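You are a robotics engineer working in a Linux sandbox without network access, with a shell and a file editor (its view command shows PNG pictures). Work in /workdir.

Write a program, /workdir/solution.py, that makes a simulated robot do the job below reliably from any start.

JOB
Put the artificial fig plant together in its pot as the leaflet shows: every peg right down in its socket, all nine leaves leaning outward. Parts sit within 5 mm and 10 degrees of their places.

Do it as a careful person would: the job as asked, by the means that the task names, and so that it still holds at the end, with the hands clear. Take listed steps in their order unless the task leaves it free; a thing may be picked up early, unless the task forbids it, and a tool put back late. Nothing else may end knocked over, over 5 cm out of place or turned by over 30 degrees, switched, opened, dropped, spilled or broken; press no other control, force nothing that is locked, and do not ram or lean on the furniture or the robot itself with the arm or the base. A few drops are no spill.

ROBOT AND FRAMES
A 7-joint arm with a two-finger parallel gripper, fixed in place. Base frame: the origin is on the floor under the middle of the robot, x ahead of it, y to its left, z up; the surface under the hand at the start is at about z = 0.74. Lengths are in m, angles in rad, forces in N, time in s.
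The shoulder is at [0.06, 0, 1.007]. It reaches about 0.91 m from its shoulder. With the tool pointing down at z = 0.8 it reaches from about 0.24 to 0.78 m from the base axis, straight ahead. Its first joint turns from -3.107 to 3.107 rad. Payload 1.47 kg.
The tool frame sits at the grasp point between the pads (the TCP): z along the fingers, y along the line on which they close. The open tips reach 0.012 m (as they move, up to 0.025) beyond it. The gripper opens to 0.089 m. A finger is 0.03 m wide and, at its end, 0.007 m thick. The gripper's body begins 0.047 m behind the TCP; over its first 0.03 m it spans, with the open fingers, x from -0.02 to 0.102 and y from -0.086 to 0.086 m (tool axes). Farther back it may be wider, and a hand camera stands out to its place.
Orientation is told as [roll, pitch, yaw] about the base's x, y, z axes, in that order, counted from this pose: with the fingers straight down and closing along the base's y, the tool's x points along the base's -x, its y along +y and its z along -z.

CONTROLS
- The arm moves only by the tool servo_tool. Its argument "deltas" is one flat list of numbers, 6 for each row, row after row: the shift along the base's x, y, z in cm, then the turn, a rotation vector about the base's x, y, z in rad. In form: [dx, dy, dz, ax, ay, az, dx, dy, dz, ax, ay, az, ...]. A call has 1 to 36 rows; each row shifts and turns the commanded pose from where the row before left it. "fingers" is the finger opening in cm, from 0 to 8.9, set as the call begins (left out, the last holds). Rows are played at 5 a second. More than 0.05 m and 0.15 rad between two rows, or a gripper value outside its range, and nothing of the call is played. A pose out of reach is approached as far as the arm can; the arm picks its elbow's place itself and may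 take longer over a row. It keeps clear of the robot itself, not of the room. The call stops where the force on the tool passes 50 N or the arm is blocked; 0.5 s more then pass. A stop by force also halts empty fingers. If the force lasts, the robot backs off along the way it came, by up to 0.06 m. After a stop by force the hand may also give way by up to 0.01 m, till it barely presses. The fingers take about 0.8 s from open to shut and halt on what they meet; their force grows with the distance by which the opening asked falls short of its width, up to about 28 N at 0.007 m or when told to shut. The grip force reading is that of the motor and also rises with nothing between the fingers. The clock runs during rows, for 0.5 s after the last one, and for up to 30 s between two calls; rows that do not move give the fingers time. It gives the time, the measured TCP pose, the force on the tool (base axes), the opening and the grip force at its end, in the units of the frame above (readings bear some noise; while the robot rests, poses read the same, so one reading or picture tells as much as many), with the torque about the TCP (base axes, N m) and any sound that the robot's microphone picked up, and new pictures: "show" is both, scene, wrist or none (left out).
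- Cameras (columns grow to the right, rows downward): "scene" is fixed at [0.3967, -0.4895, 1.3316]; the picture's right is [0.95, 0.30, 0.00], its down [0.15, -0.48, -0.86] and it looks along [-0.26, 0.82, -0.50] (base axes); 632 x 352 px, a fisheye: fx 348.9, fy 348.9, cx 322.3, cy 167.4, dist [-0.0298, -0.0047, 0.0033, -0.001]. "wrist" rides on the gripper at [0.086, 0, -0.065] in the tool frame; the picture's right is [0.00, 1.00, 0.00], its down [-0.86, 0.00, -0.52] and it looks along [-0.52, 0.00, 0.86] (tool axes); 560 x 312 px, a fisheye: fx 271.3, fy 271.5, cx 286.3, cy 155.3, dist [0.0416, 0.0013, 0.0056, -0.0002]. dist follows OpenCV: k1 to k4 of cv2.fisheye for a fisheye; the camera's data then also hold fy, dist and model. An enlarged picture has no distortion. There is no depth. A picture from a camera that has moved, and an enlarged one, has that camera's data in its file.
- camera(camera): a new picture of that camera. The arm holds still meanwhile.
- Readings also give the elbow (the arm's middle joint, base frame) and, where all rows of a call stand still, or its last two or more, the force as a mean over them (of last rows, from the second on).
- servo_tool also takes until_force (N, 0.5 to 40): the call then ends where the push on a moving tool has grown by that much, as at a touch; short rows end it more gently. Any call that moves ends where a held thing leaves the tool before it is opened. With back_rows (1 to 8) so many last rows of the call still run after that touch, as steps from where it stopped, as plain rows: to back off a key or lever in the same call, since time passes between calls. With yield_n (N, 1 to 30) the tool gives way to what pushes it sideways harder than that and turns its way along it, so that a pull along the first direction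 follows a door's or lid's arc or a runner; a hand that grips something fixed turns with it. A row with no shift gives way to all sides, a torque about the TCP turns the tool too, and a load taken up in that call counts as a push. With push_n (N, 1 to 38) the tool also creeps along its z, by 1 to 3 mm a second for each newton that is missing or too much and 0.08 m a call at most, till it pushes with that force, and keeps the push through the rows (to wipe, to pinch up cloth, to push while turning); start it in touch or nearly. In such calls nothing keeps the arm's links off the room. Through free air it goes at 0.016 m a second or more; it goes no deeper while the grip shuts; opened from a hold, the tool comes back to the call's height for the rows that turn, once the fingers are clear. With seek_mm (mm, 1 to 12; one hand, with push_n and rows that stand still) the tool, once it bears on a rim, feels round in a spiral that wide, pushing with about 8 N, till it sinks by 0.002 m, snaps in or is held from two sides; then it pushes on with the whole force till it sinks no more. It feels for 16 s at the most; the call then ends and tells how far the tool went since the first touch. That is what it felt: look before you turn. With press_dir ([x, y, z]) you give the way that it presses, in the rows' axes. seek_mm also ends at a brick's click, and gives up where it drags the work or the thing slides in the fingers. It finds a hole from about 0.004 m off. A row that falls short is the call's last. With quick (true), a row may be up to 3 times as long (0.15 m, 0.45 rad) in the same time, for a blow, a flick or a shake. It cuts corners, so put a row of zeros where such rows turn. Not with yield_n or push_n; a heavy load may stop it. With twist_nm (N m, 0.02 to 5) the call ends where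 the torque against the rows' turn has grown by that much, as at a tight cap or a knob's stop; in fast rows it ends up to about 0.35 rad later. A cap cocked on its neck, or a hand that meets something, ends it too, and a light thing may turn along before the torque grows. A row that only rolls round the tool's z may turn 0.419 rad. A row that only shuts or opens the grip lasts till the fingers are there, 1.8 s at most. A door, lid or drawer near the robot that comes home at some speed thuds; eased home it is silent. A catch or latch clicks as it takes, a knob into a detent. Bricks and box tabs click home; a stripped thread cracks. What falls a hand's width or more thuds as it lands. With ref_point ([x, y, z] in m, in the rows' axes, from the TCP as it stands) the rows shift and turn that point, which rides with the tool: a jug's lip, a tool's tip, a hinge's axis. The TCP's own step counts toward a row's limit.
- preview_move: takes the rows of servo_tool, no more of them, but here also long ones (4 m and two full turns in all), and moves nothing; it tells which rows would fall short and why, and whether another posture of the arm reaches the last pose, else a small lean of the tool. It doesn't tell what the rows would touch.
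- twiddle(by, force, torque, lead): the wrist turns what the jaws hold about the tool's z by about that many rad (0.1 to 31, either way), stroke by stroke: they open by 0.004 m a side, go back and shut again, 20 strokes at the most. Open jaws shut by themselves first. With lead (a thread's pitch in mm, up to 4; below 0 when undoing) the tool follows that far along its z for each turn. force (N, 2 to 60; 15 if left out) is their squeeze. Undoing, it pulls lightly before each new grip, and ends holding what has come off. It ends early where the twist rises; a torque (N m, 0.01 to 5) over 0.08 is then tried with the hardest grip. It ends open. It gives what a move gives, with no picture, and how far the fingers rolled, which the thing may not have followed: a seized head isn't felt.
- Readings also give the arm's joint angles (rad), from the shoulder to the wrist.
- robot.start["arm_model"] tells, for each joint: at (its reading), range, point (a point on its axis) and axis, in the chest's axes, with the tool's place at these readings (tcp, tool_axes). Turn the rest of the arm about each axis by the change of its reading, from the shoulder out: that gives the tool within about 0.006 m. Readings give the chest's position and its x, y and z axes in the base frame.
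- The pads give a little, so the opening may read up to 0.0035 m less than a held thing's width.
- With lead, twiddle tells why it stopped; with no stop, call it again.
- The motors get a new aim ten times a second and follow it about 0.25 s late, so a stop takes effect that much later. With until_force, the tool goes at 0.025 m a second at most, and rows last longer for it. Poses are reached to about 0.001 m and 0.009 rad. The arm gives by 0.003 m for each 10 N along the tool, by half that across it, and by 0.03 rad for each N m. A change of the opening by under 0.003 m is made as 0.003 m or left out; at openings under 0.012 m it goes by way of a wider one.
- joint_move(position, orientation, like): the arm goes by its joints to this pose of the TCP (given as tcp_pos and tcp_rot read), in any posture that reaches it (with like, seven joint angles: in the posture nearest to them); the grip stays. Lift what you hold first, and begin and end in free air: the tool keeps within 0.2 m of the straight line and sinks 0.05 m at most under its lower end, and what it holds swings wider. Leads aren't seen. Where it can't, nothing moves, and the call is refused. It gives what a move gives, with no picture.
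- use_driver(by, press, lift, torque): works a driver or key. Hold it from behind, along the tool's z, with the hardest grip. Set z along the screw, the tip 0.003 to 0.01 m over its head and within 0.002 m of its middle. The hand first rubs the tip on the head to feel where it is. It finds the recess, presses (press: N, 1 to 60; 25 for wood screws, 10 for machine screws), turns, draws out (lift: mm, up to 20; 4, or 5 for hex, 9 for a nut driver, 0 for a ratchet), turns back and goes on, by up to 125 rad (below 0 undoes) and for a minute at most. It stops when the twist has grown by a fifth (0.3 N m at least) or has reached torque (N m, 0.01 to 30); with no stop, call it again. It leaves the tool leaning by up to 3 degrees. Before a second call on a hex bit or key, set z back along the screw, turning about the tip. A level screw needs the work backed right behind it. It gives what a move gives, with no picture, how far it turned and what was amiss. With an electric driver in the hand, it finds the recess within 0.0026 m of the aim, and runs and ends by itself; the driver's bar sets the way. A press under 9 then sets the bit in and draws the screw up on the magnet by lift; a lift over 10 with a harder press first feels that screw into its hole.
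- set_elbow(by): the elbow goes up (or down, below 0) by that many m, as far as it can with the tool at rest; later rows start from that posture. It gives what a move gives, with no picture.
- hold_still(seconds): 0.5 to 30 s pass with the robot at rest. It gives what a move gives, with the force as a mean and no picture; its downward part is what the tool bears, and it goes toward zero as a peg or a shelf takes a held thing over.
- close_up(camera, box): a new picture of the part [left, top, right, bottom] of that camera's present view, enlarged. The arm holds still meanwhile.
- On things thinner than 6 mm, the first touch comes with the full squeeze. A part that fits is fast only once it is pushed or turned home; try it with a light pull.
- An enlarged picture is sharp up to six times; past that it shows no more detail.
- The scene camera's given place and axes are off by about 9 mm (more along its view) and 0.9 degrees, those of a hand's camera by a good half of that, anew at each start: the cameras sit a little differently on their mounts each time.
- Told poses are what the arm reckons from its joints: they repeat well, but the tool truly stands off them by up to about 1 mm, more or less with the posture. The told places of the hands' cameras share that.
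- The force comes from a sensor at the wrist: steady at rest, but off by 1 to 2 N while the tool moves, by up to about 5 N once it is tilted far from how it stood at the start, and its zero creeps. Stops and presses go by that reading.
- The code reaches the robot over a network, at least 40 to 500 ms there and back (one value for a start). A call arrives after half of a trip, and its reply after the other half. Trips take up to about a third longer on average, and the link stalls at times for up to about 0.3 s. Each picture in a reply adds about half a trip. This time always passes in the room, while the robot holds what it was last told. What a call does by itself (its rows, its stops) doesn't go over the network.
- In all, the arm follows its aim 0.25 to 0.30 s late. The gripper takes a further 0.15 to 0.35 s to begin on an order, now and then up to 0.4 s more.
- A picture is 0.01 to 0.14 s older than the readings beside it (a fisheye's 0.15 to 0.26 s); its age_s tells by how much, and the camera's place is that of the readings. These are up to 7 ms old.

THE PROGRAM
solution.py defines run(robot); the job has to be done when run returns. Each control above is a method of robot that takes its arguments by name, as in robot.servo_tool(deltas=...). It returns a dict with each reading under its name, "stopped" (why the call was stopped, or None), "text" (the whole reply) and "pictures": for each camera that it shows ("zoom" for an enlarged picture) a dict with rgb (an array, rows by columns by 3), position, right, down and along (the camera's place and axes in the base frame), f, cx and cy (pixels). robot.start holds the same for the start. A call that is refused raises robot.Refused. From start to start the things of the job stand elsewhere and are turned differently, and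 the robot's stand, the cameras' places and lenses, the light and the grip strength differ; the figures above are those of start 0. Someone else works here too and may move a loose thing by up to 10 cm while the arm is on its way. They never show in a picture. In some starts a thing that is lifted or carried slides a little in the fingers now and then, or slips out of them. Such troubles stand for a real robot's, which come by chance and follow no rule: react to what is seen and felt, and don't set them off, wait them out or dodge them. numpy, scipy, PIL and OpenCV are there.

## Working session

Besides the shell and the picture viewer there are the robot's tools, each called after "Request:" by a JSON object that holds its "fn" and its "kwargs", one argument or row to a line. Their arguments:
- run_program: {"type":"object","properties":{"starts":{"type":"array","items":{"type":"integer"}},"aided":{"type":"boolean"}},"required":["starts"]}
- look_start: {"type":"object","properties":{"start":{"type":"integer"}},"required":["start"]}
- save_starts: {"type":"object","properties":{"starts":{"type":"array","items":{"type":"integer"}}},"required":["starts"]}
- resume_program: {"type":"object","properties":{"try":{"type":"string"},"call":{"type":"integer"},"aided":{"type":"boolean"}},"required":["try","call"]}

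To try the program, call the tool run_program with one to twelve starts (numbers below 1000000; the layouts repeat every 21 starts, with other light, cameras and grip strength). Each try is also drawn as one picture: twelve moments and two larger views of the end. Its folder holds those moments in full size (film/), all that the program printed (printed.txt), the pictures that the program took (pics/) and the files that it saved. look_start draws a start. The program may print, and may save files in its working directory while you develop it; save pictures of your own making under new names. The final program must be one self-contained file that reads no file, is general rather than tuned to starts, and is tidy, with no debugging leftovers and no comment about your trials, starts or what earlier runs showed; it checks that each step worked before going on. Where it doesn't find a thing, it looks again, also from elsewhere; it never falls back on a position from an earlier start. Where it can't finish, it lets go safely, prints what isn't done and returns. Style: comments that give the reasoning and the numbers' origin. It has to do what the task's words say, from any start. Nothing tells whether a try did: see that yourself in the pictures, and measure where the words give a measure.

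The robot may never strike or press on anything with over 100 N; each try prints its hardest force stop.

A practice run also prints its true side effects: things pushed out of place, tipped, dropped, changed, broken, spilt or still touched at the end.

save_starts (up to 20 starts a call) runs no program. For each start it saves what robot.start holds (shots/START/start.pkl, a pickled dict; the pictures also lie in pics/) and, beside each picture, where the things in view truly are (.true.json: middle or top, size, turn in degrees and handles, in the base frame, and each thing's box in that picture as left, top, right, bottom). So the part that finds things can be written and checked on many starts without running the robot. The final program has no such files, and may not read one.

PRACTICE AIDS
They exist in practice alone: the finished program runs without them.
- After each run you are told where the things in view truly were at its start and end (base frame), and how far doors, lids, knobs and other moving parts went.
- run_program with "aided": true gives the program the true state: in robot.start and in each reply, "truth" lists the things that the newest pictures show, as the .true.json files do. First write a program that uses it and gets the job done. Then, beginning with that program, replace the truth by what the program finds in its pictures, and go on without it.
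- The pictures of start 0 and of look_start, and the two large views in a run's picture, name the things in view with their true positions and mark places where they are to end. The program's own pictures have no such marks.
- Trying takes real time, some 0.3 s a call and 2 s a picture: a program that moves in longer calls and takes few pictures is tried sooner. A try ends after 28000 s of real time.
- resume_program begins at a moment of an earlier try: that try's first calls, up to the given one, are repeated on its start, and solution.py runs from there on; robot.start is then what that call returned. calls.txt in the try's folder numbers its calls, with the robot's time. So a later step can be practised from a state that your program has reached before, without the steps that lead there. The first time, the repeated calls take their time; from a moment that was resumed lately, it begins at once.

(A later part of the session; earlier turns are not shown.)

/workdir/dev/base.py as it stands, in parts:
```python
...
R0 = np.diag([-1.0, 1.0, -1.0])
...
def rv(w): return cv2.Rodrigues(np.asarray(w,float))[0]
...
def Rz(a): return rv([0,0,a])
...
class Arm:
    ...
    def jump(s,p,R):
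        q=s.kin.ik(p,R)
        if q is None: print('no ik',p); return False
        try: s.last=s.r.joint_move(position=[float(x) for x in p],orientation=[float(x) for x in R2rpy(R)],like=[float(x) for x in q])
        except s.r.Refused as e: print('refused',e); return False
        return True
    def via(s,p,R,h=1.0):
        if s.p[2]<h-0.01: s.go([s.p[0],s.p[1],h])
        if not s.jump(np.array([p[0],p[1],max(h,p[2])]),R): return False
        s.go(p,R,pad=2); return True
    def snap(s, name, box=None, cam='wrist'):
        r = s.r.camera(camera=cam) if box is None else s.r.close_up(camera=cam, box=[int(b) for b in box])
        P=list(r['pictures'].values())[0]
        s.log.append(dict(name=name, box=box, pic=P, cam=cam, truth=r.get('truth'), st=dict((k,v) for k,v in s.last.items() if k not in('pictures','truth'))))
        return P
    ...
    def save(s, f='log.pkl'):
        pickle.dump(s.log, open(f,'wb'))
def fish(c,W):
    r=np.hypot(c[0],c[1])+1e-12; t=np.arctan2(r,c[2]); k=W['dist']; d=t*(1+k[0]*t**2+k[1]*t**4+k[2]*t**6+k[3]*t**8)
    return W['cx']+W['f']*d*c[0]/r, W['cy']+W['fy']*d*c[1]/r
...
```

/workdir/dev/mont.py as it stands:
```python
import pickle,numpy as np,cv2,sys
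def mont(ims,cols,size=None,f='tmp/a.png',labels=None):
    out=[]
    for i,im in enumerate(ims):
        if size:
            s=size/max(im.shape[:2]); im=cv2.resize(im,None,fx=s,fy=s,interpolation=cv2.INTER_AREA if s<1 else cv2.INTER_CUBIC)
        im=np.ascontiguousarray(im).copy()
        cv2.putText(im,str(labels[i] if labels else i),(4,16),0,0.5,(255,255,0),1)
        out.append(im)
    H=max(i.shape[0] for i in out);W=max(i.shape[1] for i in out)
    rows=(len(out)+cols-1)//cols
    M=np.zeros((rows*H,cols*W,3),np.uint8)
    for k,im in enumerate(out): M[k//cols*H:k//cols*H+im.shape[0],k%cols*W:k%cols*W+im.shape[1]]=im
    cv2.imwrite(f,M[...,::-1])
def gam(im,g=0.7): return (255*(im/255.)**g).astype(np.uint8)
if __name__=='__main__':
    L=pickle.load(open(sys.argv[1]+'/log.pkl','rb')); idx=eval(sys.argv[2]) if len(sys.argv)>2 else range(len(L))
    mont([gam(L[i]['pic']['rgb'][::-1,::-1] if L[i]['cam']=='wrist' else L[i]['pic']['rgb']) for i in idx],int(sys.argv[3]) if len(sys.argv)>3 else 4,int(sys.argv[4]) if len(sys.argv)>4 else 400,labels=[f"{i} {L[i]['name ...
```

Request:
{"fn": "run_program", "kwargs": {
  "starts": [12,7,1],
  "aided": true
}}

```text
start 12: the program ran to its end; ended at 90 s after 60 calls; force stops 0; side effects: none; picture: runs/006_start12/film.png
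truly, at the start (base frame, m): white plant pot middle [0.557, -0.105, 0.784], turned -54.0 degrees; gravel bed middle [0.359, -0.004, 0.748], turned 98.0 degrees; long trunk piece middle [0.598, 0.041, 0.787], turned -128.0 degrees; large plastic leaf middle [0.722, 0.059, 0.797], turned 11.0 degrees; large plastic leaf middle [0.705, 0.146, 0.797], turned 11.0 degrees; large plastic leaf middle [0.497, 0.412, 0.744], turned 16.0 degrees; medium trunk piece middle [0.362, 0.442, 0.777], turned -139.0 degrees; medium plastic leaf middle [0.609, -0.245, 0.744], turned -8.0 degrees; medium plastic leaf middle [0.557, -0.371, 0.747], turned -65.0 degrees; medium plastic leaf middle [0.638, -0.52, 0.744], turned 55.0 degrees; short trunk piece middle [0.394, 0.14, 0.774], turned -77.0 degrees; small plastic leaf middle [0.436, -0.1, 0.744], turned 56.0 degrees; small plastic leaf middle [0.29, -0.383, 0.736], turned -180.0 degrees; small plastic leaf middle [0.418, -0.445, 0.797], turned 2.0 degrees; plastic bud middle [0.393, -0.51, 0.784], turned -88.0 degrees; stem holder middle [0.602, 0.125, 0.753], turned -79.0 degrees
truly, at the end (base frame, m): white plant pot middle [0.557, -0.105, 0.784], turned -54.0 degrees; long trunk piece middle [0.598, 0.041, 0.787], turned -128.0 degrees; large plastic leaf middle [0.722, 0.059, 0.797], turned 11.0 degrees; large plastic leaf middle [0.705, 0.146, 0.797], turned 11.0 degrees; large plastic leaf middle [0.497, 0.412, 0.744], turned 16.0 degrees; medium trunk piece middle [0.362, 0.442, 0.777], turned -139.0 degrees; medium plastic leaf middle [0.609, -0.245, 0.744], turned -8.0 degrees; medium plastic leaf middle [0.638, -0.52, 0.744], turned 55.0 degrees; short trunk piece middle [0.394, 0.14, 0.774], turned -77.0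 degrees; small plastic leaf middle [0.29, -0.383, 0.736], turned -180.0 degrees; stem holder middle [0.602, 0.125, 0.753], turned -79.0 degrees
no ik [0.42594236 0.49758424 0.95      ]
no ik [0.46299697 0.53058267 0.95      ]
no ik [0.5980955  0.44098867 0.95      ]
109.92027711868286

start 7: the program ran to its end; ended at 95 s after 71 calls; force stops 0; side effects: none; picture: runs/006_start7/film.png
truly, at the start (base frame, m): white plant pot middle [0.505, 0.089, 0.784], turned -78.0 degrees; gravel bed middle [0.672, 0.077, 0.748], turned -102.0 degrees; long trunk piece middle [0.359, 0.187, 0.782], turned -132.0 degrees; large plastic leaf middle [0.619, 0.257, 0.749], turned -23.0 degrees; large plastic leaf middle [0.692, 0.357, 0.797], turned -14.0 degrees; large plastic leaf middle [0.679, 0.501, 0.744], turned 147.0 degrees; medium trunk piece middle [0.571, 0.409, 0.782], turned -106.0 degrees; medium plastic leaf middle [0.574, -0.129, 0.744], turned 132.0 degrees; medium plastic leaf middle [0.598, -0.281, 0.747], turned 26.0 degrees; medium plastic leaf middle [0.571, -0.422, 0.744], turned -137.0 degrees; short trunk piece middle [0.327, 0.312, 0.774], turned -112.0 degrees; small plastic leaf middle [0.467, -0.092, 0.754], turned 77.0 degrees; small plastic leaf middle [0.422, -0.236, 0.797], turned 2.0 degrees; small plastic leaf middle [0.324, -0.3, 0.744], turned -98.0 degrees; plastic bud middle [0.4, -0.365, 0.784], turned -88.0 degrees; stem holder middle [0.47, -0.267, 0.753], turned -88.0 degrees
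truly, at the end (base frame, m): white plant pot middle [0.505, 0.089, 0.784], turned -78.0 degrees; gravel bed middle [0.672, 0.077, 0.748], turned -102.0 degrees; long trunk piece middle [0.359, 0.187, 0.782], turned -132.0 degrees; large plastic leaf middle [0.619, 0.257, 0.749], turned -23.0 degrees; large plastic leaf middle [0.692, 0.357, 0.797], turned -14.0 degrees; medium trunk piece middle [0.571, 0.409, 0.782], turned -106.0 degrees; medium plastic leaf middle [0.574, -0.129, 0.744], turned 132.0 degrees; medium plastic leaf middle [0.598, -0.281, 0.747], turned 26.0 degrees; medium plastic leaf middle [0.571, -0.422, 0.744], turned -137.0 degrees; short trunk piece middle [0.327, 0.312, 0.774], turned -112.0 degrees; small plastic leaf middle [0.467, -0.092, 0.754], turned 77.0 degrees; small plastic leaf middle [0.422, -0.236, 0.797], turned 2.0 degrees; small plastic leaf middle [0.324, -0.3, 0.744], turned -98.0 degrees; plastic bud middle [0.4, -0.365, 0.784], turned -88.0 degrees; stem holder middle [0.47, -0.267, 0.753], turned -88.0 degrees; leaflet middle [0.783, -0.217, 0.873], turned -93.0 degrees
no ik [ 0.43548273 -0.08472366  0.95      ]
no ik [ 0.60182773 -0.45505869  0.95      ]
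no ik [ 0.64195714 -0.49809221  0.95      ]
126.84813904762268

start 1: the program ran to its end; ended at 72 s after 52 calls; force stops 0; side effects: none; picture: runs/006_start1/film.png
truly, at the start (base frame, m): white plant pot middle [0.496, -0.13, 0.784], turned -95.0 degrees; gravel bed middle [0.309, -0.127, 0.748], turned -119.0 degrees; long trunk piece middle [0.361, 0.007, 0.782], turned -101.0 degrees; large plastic leaf middle [0.602, 0.092, 0.744], turned 68.0 degrees; large plastic leaf middle [0.527, 0.243, 0.797], turned 0.0 degrees; large plastic leaf middle [0.608, 0.386, 0.744], turned -26.0 degrees; medium trunk piece middle [0.274, 0.224, 0.777], turned 17.0 degrees; medium plastic leaf middle [0.551, -0.346, 0.8], turned 0.0 degrees; medium plastic leaf middle [0.551, -0.426, 0.8], turned 0.0 degrees; medium plastic leaf middle [0.551, -0.506, 0.8], turned 0.0 degrees; short trunk piece middle [0.375, 0.238, 0.778], turned 153.0 degrees; small plastic leaf middle [0.394, -0.254, 0.744], turned -24.0 degrees; small plastic leaf middle [0.293, -0.345, 0.744], turned 45.0 degrees; small plastic leaf middle [0.391, -0.471, 0.759], turned -4.0 degrees; plastic bud middle [0.388, -0.522, 0.784], turned -90.0 degrees; stem holder middle [0.422, 0.243, 0.753], turned -90.0 degrees
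truly, at the end (base frame, m): white plant pot middle [0.496, -0.13, 0.784], turned -95.0 degrees; gravel bed middle [0.309, -0.127, 0.748], turned -119.0 degrees; long trunk piece middle [0.361, 0.007, 0.782], turned -101.0 degrees; large plastic leaf middle [0.602, 0.092, 0.744], turned 68.0 degrees; large plastic leaf middle [0.527, 0.243, 0.797], turned 0.0 degrees; large plastic leaf middle [0.608, 0.386, 0.744], turned -26.0 degrees; medium plastic leaf middle [0.551, -0.346, 0.8], turned 0.0 degrees; medium plastic leaf middle [0.551, -0.426, 0.8], turned 0.0 degrees; medium plastic leaf middle [0.551, -0.506, 0.8], turned 0.0 degrees; short trunk piece middle [0.375, 0.238, 0.778], turned 153.0 degrees; small plastic leaf middle [0.394, -0.254, 0.744], turned -24.0 degrees; small plastic leaf middle [0.293, -0.345, 0.744], turned 45.0 degrees; small plastic leaf middle [0.391, -0.471, 0.759], turned -4.0 degrees; plastic bud middle [0.388, -0.522, 0.784], turned -90.0 degrees; stem holder middle [0.461, -0.426, 0.753], turned -90.0 degrees; leaflet middle [0.726, -0.266, 0.873], turned -91.0 degrees
no ik [0.527      0.37060259 0.95      ]
no ik [0.64518153 0.243      0.95      ]
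no ik [ 0.551      -0.56405781  0.95      ]
no ik [ 0.551      -0.63360259  0.95      ]
100.07177972793579
```

```bash
cd /workdir; python3 dev/mont.py runs/006_start12 "range(18)" 6 320; cp tmp/a.png tmp/b.png;  python3 - <<'E'
import pickle,sys
sys.path.insert(0,'dev')
from mont import *
A=pickle.load(open('runs/006_start7/log.pkl','rb')); B=pickle.load(open('runs/006_start1/log.pkl','rb'))
print(len(A),len(B))
mont([gam(l['pic']['rgb'][::-1,::-1]) for l in A],7,270,'tmp/c.png')
mont([gam(l['pic']['rgb'][::-1,::-1]) for l in B],6,320,'tmp/d.png')
E
```

```text
27 22
```

View /workdir/tmp/b.png

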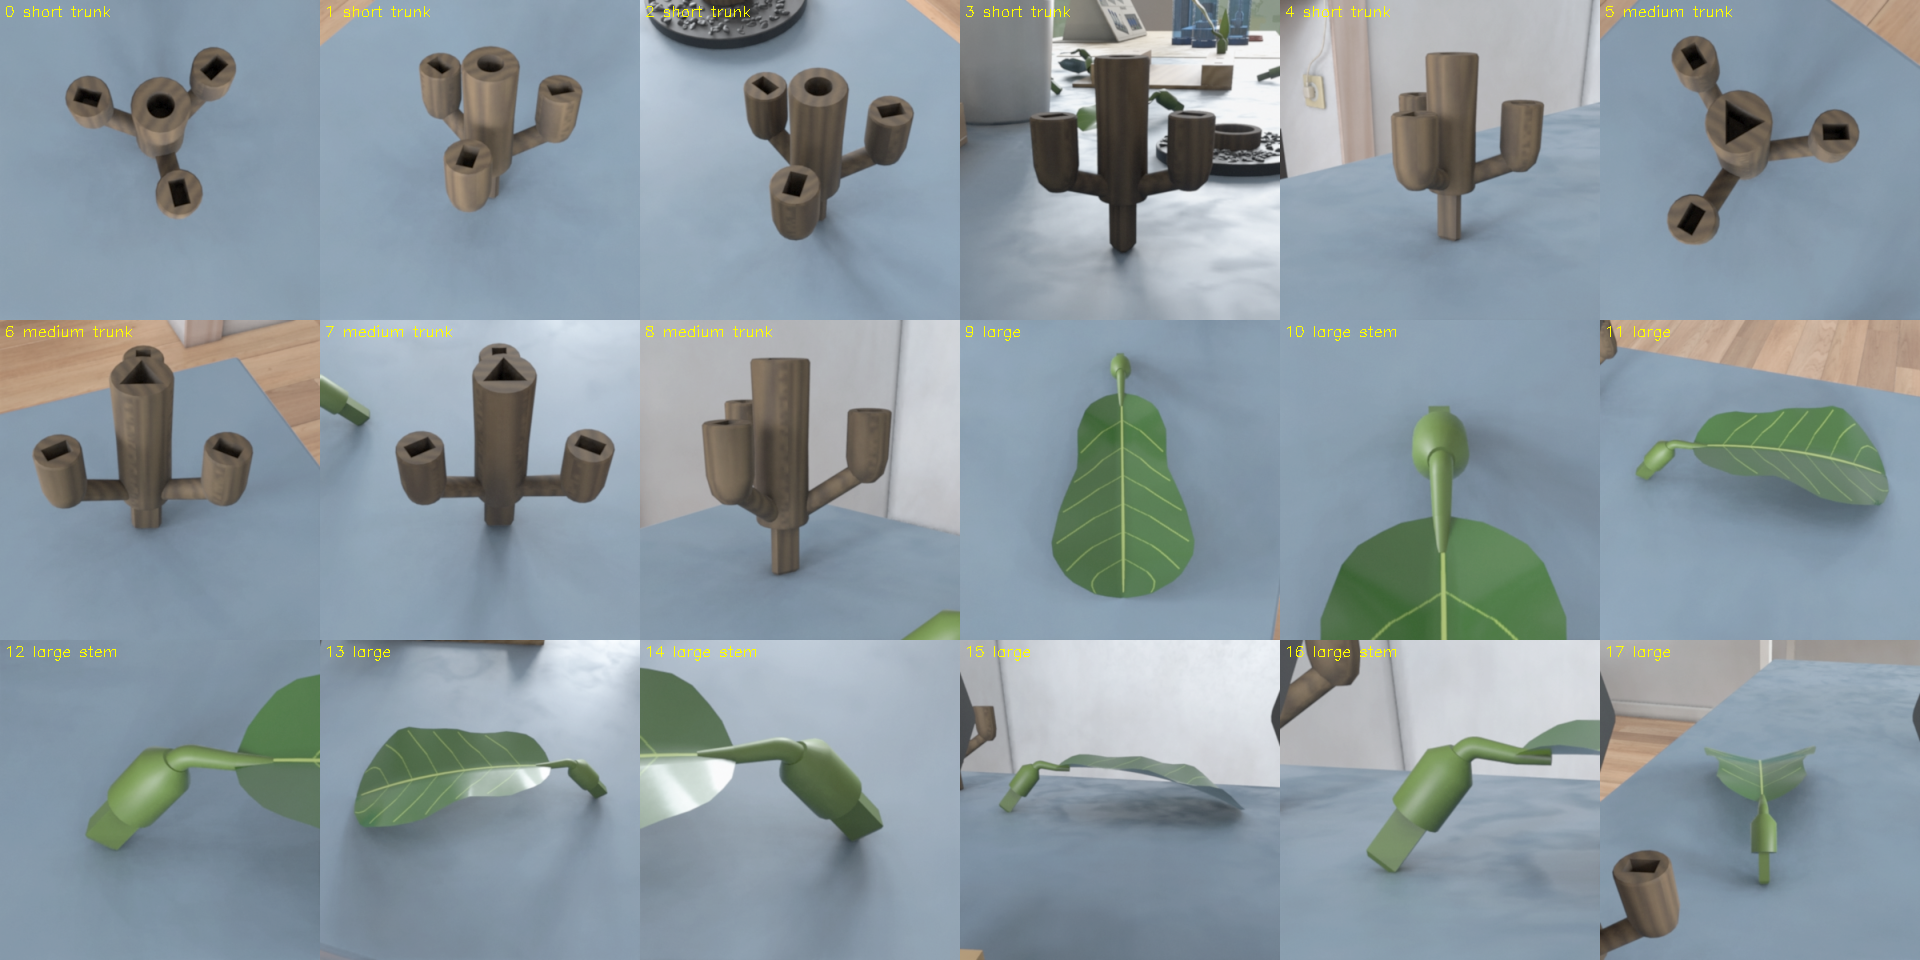

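View /workdir/tmp/c.png

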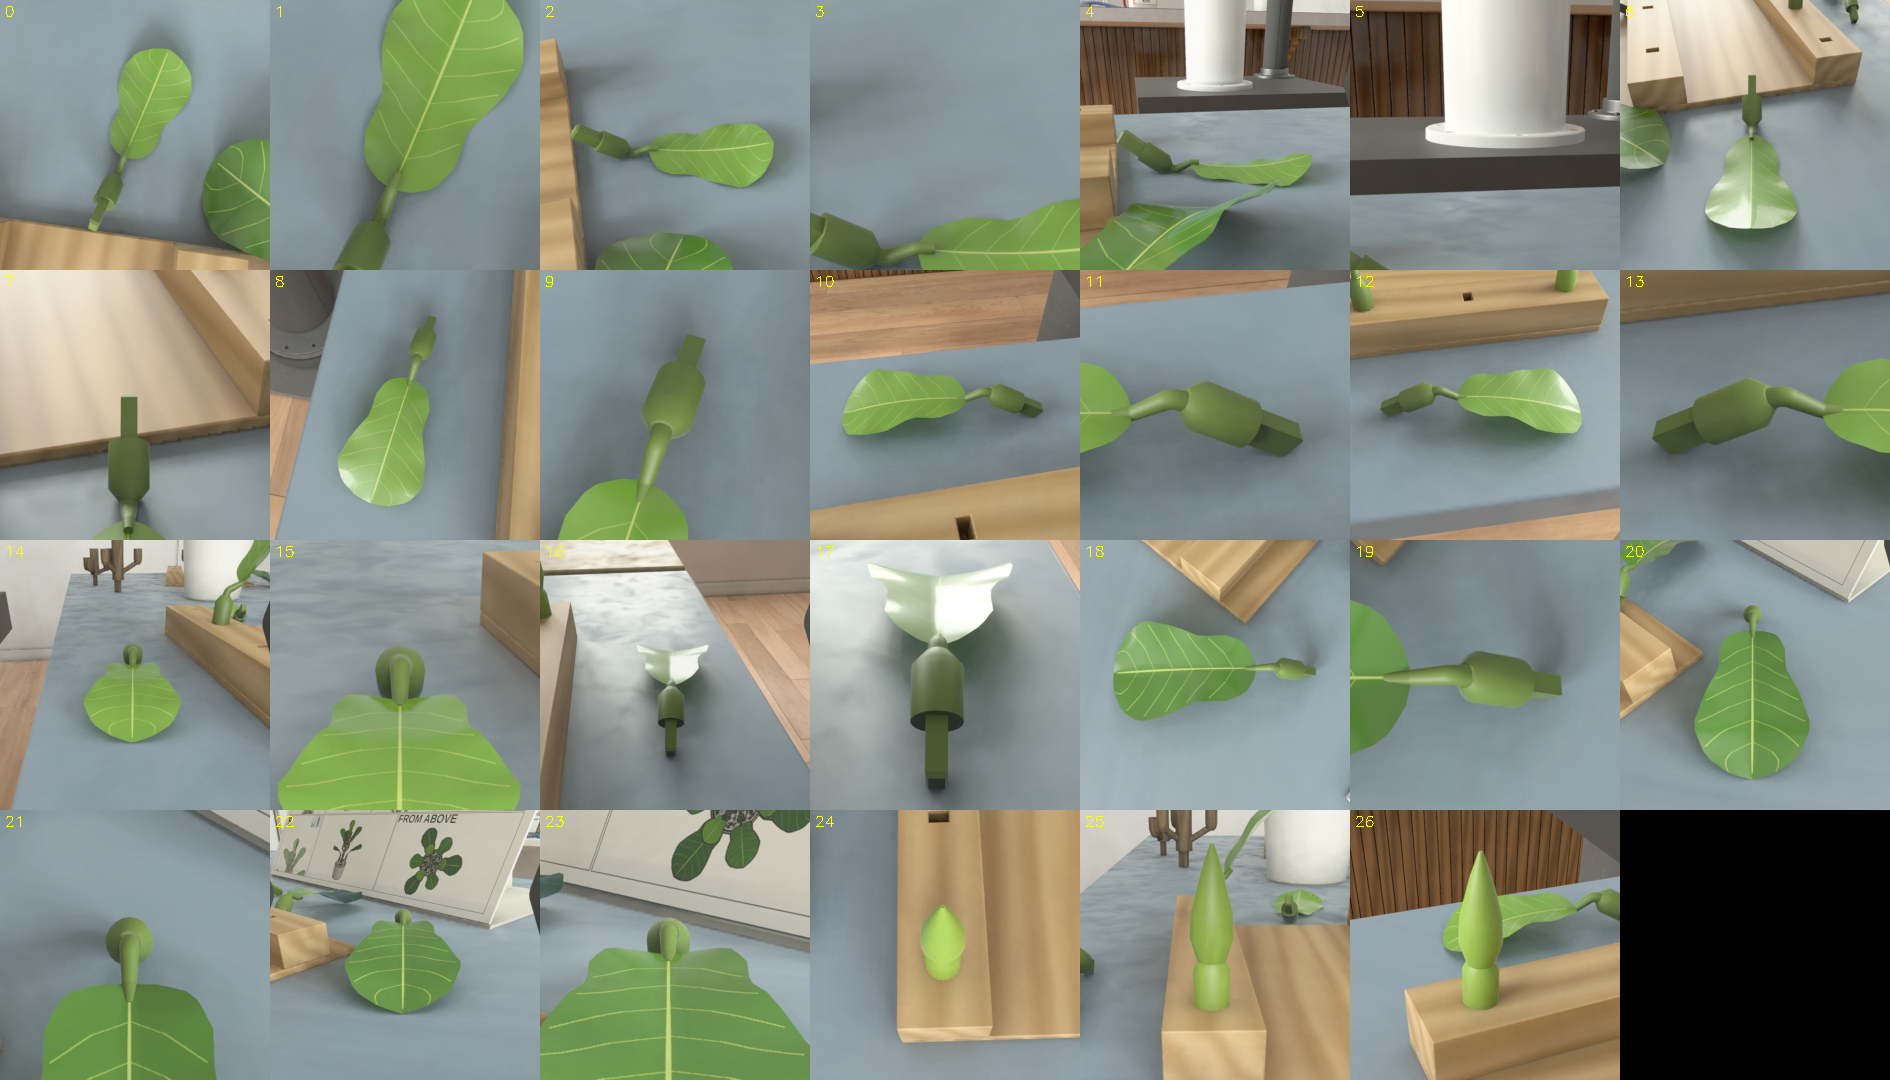

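View /workdir/tmp/d.png

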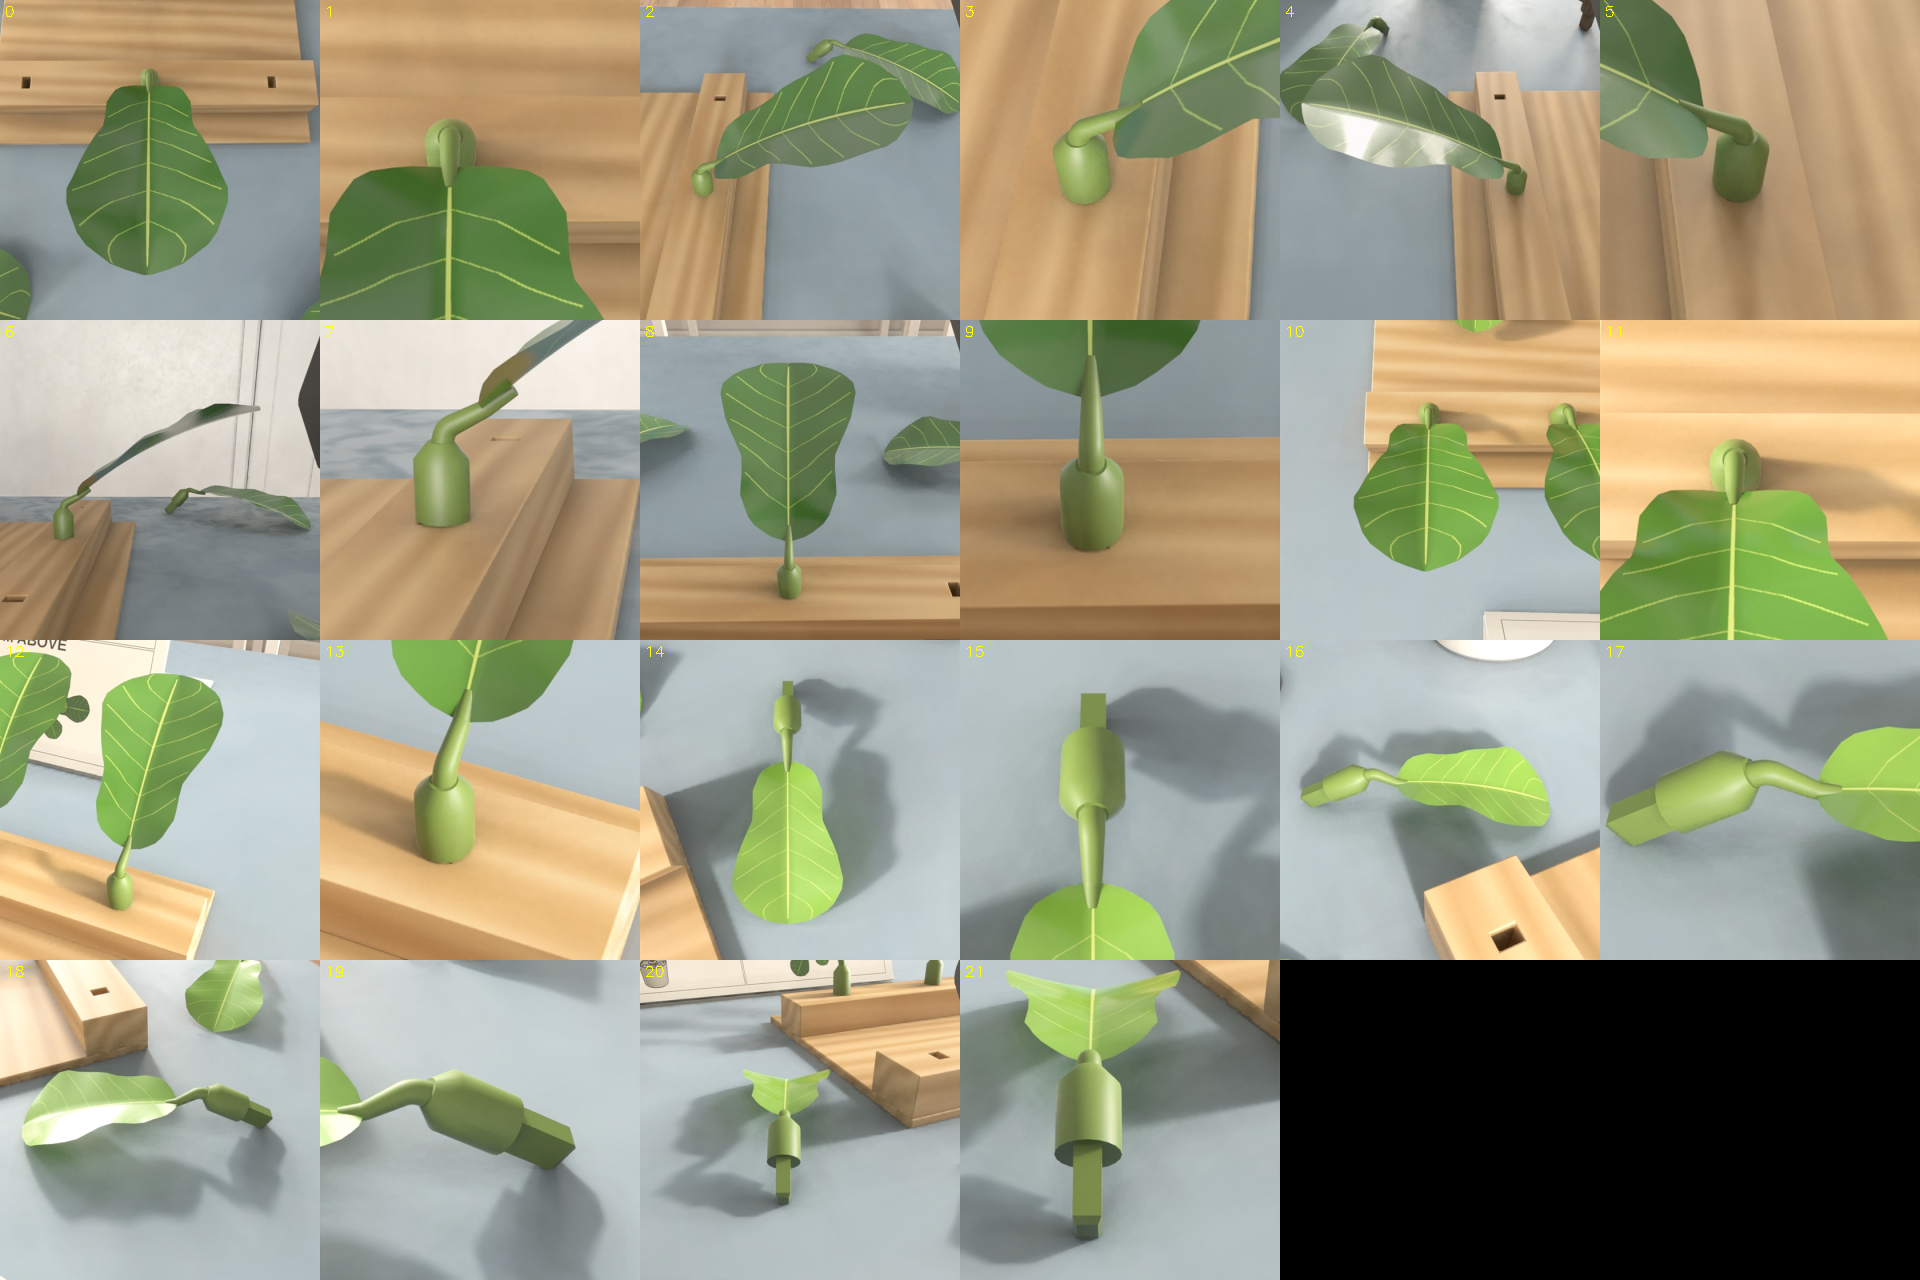

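```bash
cd /workdir; cat dev/base.py > solution.py; cat >> solution.py <<'E'
def szoom(a,name,X,half):
    S=a.r.start['pictures']['scene']; c=np.array([S['right'],S['down'],S['along']])@(np.array(X)-S['position'])
    u,v=fish(c,S); h=S['f']*half/np.linalg.norm(c)
    return a.snap(name,[max(0,u-h),max(0,v-h),min(632,u+h),min(352,v+h)],'scene')
def run(robot):
    a=Arm(robot); D=np.radians
    S=robot.start['pictures']['scene']
    X=np.array([0.33,-0.12,1.0]); az=np.arctan2(*(X-S['position'])[[1,0]])
    def fing(w):
        a.last=robot.servo_tool(deltas=[0]*6*6,fingers=w); print('w',w,a.last['width'],a.last['grip_force'],a.last['time'])
    for k,(yaw,tilt) in enumerate(((az,0),(az+np.pi/2,0),(az+np.pi,0),(az+np.pi*0.75,0))):
        R=rv(np.array([np.sin(az),-np.cos(az),0])*-0.5)@Rz(yaw)@R0 if k<3 else Rz(yaw)@R0
        if not a.jump(X,R): continue
        for w in ((8.9,1.1) if k%2==0 else (1.1,8.9)):
            fing(w)
            szoom(a,f'g{k} {w}',X-R[:,2]*0.06,0.13)
            szoom(a,f'g{k} {w}',X,0.05)
    a.via(np.array([0.5,0.05,0.95]),Rz(D(170))@R0)
    for w in (8.9,6,4,3,2,1.5,1.1,0):
        fing(w)
        a.snap(f'w{w}')
        if w<5: a.snap(f'w{w}',(206,152,366,312))
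        if w==8.9:
            a.snap(f'w{w}',(80,190,200,310)); a.snap(f'w{w}',(360,190,480,310))
    # how commands add up
    print('start',a.p)
    for d in ([0.03,0,0],[0.03,0,0],[0.03,0,0],[0,0,0],[-0.03,0,0],[-0.03,0,0],[0,0.05,0],[0,0.05,0],[0,-0.1,0],[0,0,-0.1],[0,0,-0.1],[0,0,0.2],[3,0,0],[0,0,0],[0,0,0],[-3,0,0],[0,0,0],[0,0,0]):
        t0=time.time(); a.last=robot.servo_tool(deltas=d+[0,0,0]); print(d,a.last['tcp_pos'],a.last['tcp_rot'],a.last['wrist_force'],a.last['time'],round(time.time()-t0,2))
    print(a.last['text'])
    a.save()
E
```

```text
(no output)
```

Request:
{"fn": "run_program", "kwargs": {
  "starts": [0],
  "aided": true
}}

```text
start 0: the program ran to its end; ended at 77 s after 72 calls; force stops 0; side effects: none; picture: runs/007_start0/film.png
truly, at the start (base frame, m): white plant pot middle [0.506, -0.116, 0.784], turned 167.0 degrees; gravel bed middle [0.31, -0.133, 0.748], turned 79.0 degrees; long trunk piece middle [0.354, 0.009, 0.782], turned -137.0 degrees; large plastic leaf middle [0.626, 0.038, 0.744], turned 125.0 degrees; large plastic leaf middle [0.588, 0.196, 0.747], turned -172.0 degrees; large plastic leaf middle [0.541, 0.312, 0.757], turned 175.0 degrees; medium trunk piece middle [0.42, 0.269, 0.782], turned -133.0 degrees; medium plastic leaf middle [0.548, -0.247, 0.744], turned -15.0 degrees; medium plastic leaf middle [0.509, -0.441, 0.8], turned 1.0 degrees; medium plastic leaf middle [0.591, -0.553, 0.744], turned 87.0 degrees; short trunk piece middle [0.386, 0.406, 0.774], turned 125.0 degrees; small plastic leaf middle [0.338, -0.224, 0.744], turned 15.0 degrees; small plastic leaf middle [0.372, -0.411, 0.797], turned 1.0 degrees; small plastic leaf middle [0.413, -0.538,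 0.747], turned -70.0 degrees; plastic bud middle [0.348, -0.54, 0.784], turned -89.0 degrees; stem holder middle [0.425, 0.205, 0.753], turned -90.0 degrees
truly, at the end (base frame, m): white plant pot middle [0.506, -0.116, 0.784], turned 167.0 degrees; gravel bed middle [0.31, -0.133, 0.748], turned 79.0 degrees; long trunk piece middle [0.354, 0.009, 0.782], turned -137.0 degrees; large plastic leaf middle [0.626, 0.038, 0.744], turned 125.0 degrees; large plastic leaf middle [0.588, 0.196, 0.747], turned -172.0 degrees; large plastic leaf middle [0.541, 0.312, 0.757], turned 175.0 degrees; medium trunk piece middle [0.42, 0.269, 0.782], turned -133.0 degrees; medium plastic leaf middle [0.548, -0.247, 0.744], turned -15.0 degrees; medium plastic leaf middle [0.509, -0.441, 0.8], turned 1.0 degrees; short trunk piece middle [0.386, 0.406, 0.774], turned 125.0 degrees; small plastic leaf middle [0.338, -0.224, 0.744], turned 15.0 degrees; small plastic leaf middle [0.372, -0.411, 0.797], turned 1.0 degrees; small plastic leaf middle [0.413, -0.538, 0.747], turned -70.0 degrees; plastic bud middle [0.348, -0.54, 0.784], turned -89.0 degrees; stem holder middle [0.425, 0.205, 0.753], turned -90.0 degrees
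w 8.9 0.0888 0.1 7.1
w 1.1 0.0108 0.0 10.4
w 1.1 0.0108 0.1 15.4
w 8.9 0.0888 0.0 18.9
w 8.9 0.0888 0.1 23.9
w 1.1 0.0108 0.1 27.2
w 1.1 0.0108 0.1 31.1
w 8.9 0.0888 0.1 34.6
w 8.9 0.0888 0.0 41.3
w 6 0.0599 0.2 44.2
w 4 0.04 0.1 46.9
w 3 0.03 0.0 49.6
w 2 0.02 0.0 52.3
w 1.5 0.0149 0.0 55.1
w 1.1 0.0108 0.1 57.4
w 0 0.0 22.2 60.1
start [0.4998 0.0503 0.9504]
[0.03, 0, 0] [0.4998, 0.0503, 0.9504] [-0.005, -0.002, 2.974] [-0.6, -0.7, 0.3] 61.4 1.24
[0.03, 0, 0] [0.4998, 0.0503, 0.9504] [-0.005, -0.002, 2.974] [-0.6, -0.7, 0.0] 62.3 1.17
[0.03, 0, 0] [0.5007, 0.0506, 0.9503] [-0.005, -0.002, 2.974] [-0.2, -0.9, 0.1] 63.3 1.21
[0, 0, 0] [0.5008, 0.0505, 0.9505] [-0.005, -0.002, 2.974] [-0.2, -0.6, 0.0] 64.2 2.64
[-0.03, 0, 0] [0.5007, 0.0505, 0.9505] [-0.005, -0.002, 2.974] [0.0, -0.8, 0.1] 65.1 1.22
[-0.03, 0, 0] [0.4998, 0.0503, 0.9505] [-0.005, -0.002, 2.974] [0.1, -0.3, 0.4] 66.0 1.25
[0, 0.05, 0] [0.4998, 0.0503, 0.9505] [-0.005, -0.002, 2.974] [0.0, -0.5, 0.2] 66.9 1.31
[0, 0.05, 0] [0.4999, 0.0512, 0.9504] [-0.005, -0.002, 2.974] [0.1, -0.4, 0.2] 67.8 1.12
[0, -0.1, 0] [0.4999, 0.0502, 0.9505] [-0.005, -0.002, 2.974] [0.2, -0.1, -0.2] 68.7 1.15
[0, 0, -0.1] [0.5002, 0.05, 0.9492] [-0.005, -0.002, 2.974] [0.2, -0.1, 0.4] 69.5 2.7
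[0, 0, -0.1] [0.5002, 0.0501, 0.9483] [-0.005, -0.002, 2.974] [-0.2, -0.2, 0.5] 70.5 1.12
[0, 0, 0.2] [0.4999, 0.0502, 0.9505] [-0.005, 0.0, 2.974] [-0.2, -0.1, -0.3] 71.3 1.1
[3, 0, 0] [0.5301, 0.0504, 0.9496] [-0.003, -0.002, 2.974] [-0.3, -0.4, 0.2] 72.2 1.27
[0, 0, 0] [0.53, 0.0504, 0.9498] [-0.005, -0.002, 2.974] [-0.3, -0.4, 0.0] 73.1 1.09
[0, 0, 0] [0.53, 0.0504, 0.9499] [-0.005, -0.002, 2.974] [-0.4, -0.3, 0.2] 74.0 1.11
[-3, 0, 0] [0.5003, 0.051, 0.95] [-0.005, 0.0, 2.974] [-0.1, -0.2, 0.0] 75.0 2.43
[0, 0, 0] [0.5006, 0.0509, 0.9499] [-0.005, -0.002, 2.974] [0.1, -0.3, 0.1] 75.9 1.1
[0, 0, 0] [0.5006, 0.0509, 0.9499] [-0.005, -0.002, 2.974] [0.2, -0.2, 0.0] 76.8 1.14
time: 76.8
tcp_pos: [0.5006, 0.0509, 0.9499]
tcp_rot: [-0.005, -0.002, 2.974]
wrist_force: [0.2, -0.2, 0.0]
mean force: [0.17, -0.2, 0.04]
moment: [0.05, 0.02, -0.01]
width: 0.0
grip_force: 22.5
joint angles: [0.082, -0.068, 0.03, 2.168, 0.007, 1.04, 0.276]
elbow: [0.0922, 0.004, 1.3029]
joints allow a turn about the tool's z of: [2.793, -3.316]
chest position: [0.0001, -0.0002, 1.0071]
chest axes: [[1.0, 0.0, 0.0], [0.0, 1.0, 0.0], [0.0, 0.0, 1.0]]
```

```bash
cd /workdir; python3 - <<'E'
import pickle,sys
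sys.path.insert(0,'dev')
from mont import *
A=pickle.load(open('runs/007_start0/log.pkl','rb'))
print([(i,l['name']) for i,l in enumerate(A)])
idx=[0,2,3,4,5,6,7,10,12,13]
ims=[gam(A[i]['pic']['rgb'],0.55) for i in idx]
idx2=[17,18,27,29,31]
mont(ims+[gam(A[i]['pic']['rgb'][::-1,::-1],0.55) for i in idx2],5,380,'tmp/a.png',labels=idx+idx2)
E
```

```text
[(0, 'g0 8.9'), (1, 'g0 8.9'), (2, 'g0 1.1'), (3, 'g0 1.1'), (4, 'g1 1.1'), (5, 'g1 1.1'), (6, 'g1 8.9'), (7, 'g1 8.9'), (8, 'g2 8.9'), (9, 'g2 8.9'), (10, 'g2 1.1'), (11, 'g2 1.1'), (12, 'g3 1.1'), (13, 'g3 1.1'), (14, 'g3 8.9'), (15, 'g3 8.9'), (16, 'w8.9'), (17, 'w8.9'), (18, 'w8.9'), (19, 'w6'), (20, 'w4'), (21, 'w4'), (22, 'w3'), (23, 'w3'), (24, 'w2'), (25, 'w2'), (26, 'w1.5'), (27, 'w1.5'), (28, 'w1.1'), (29, 'w1.1'), (30, 'w0'), (31, 'w0')]
```

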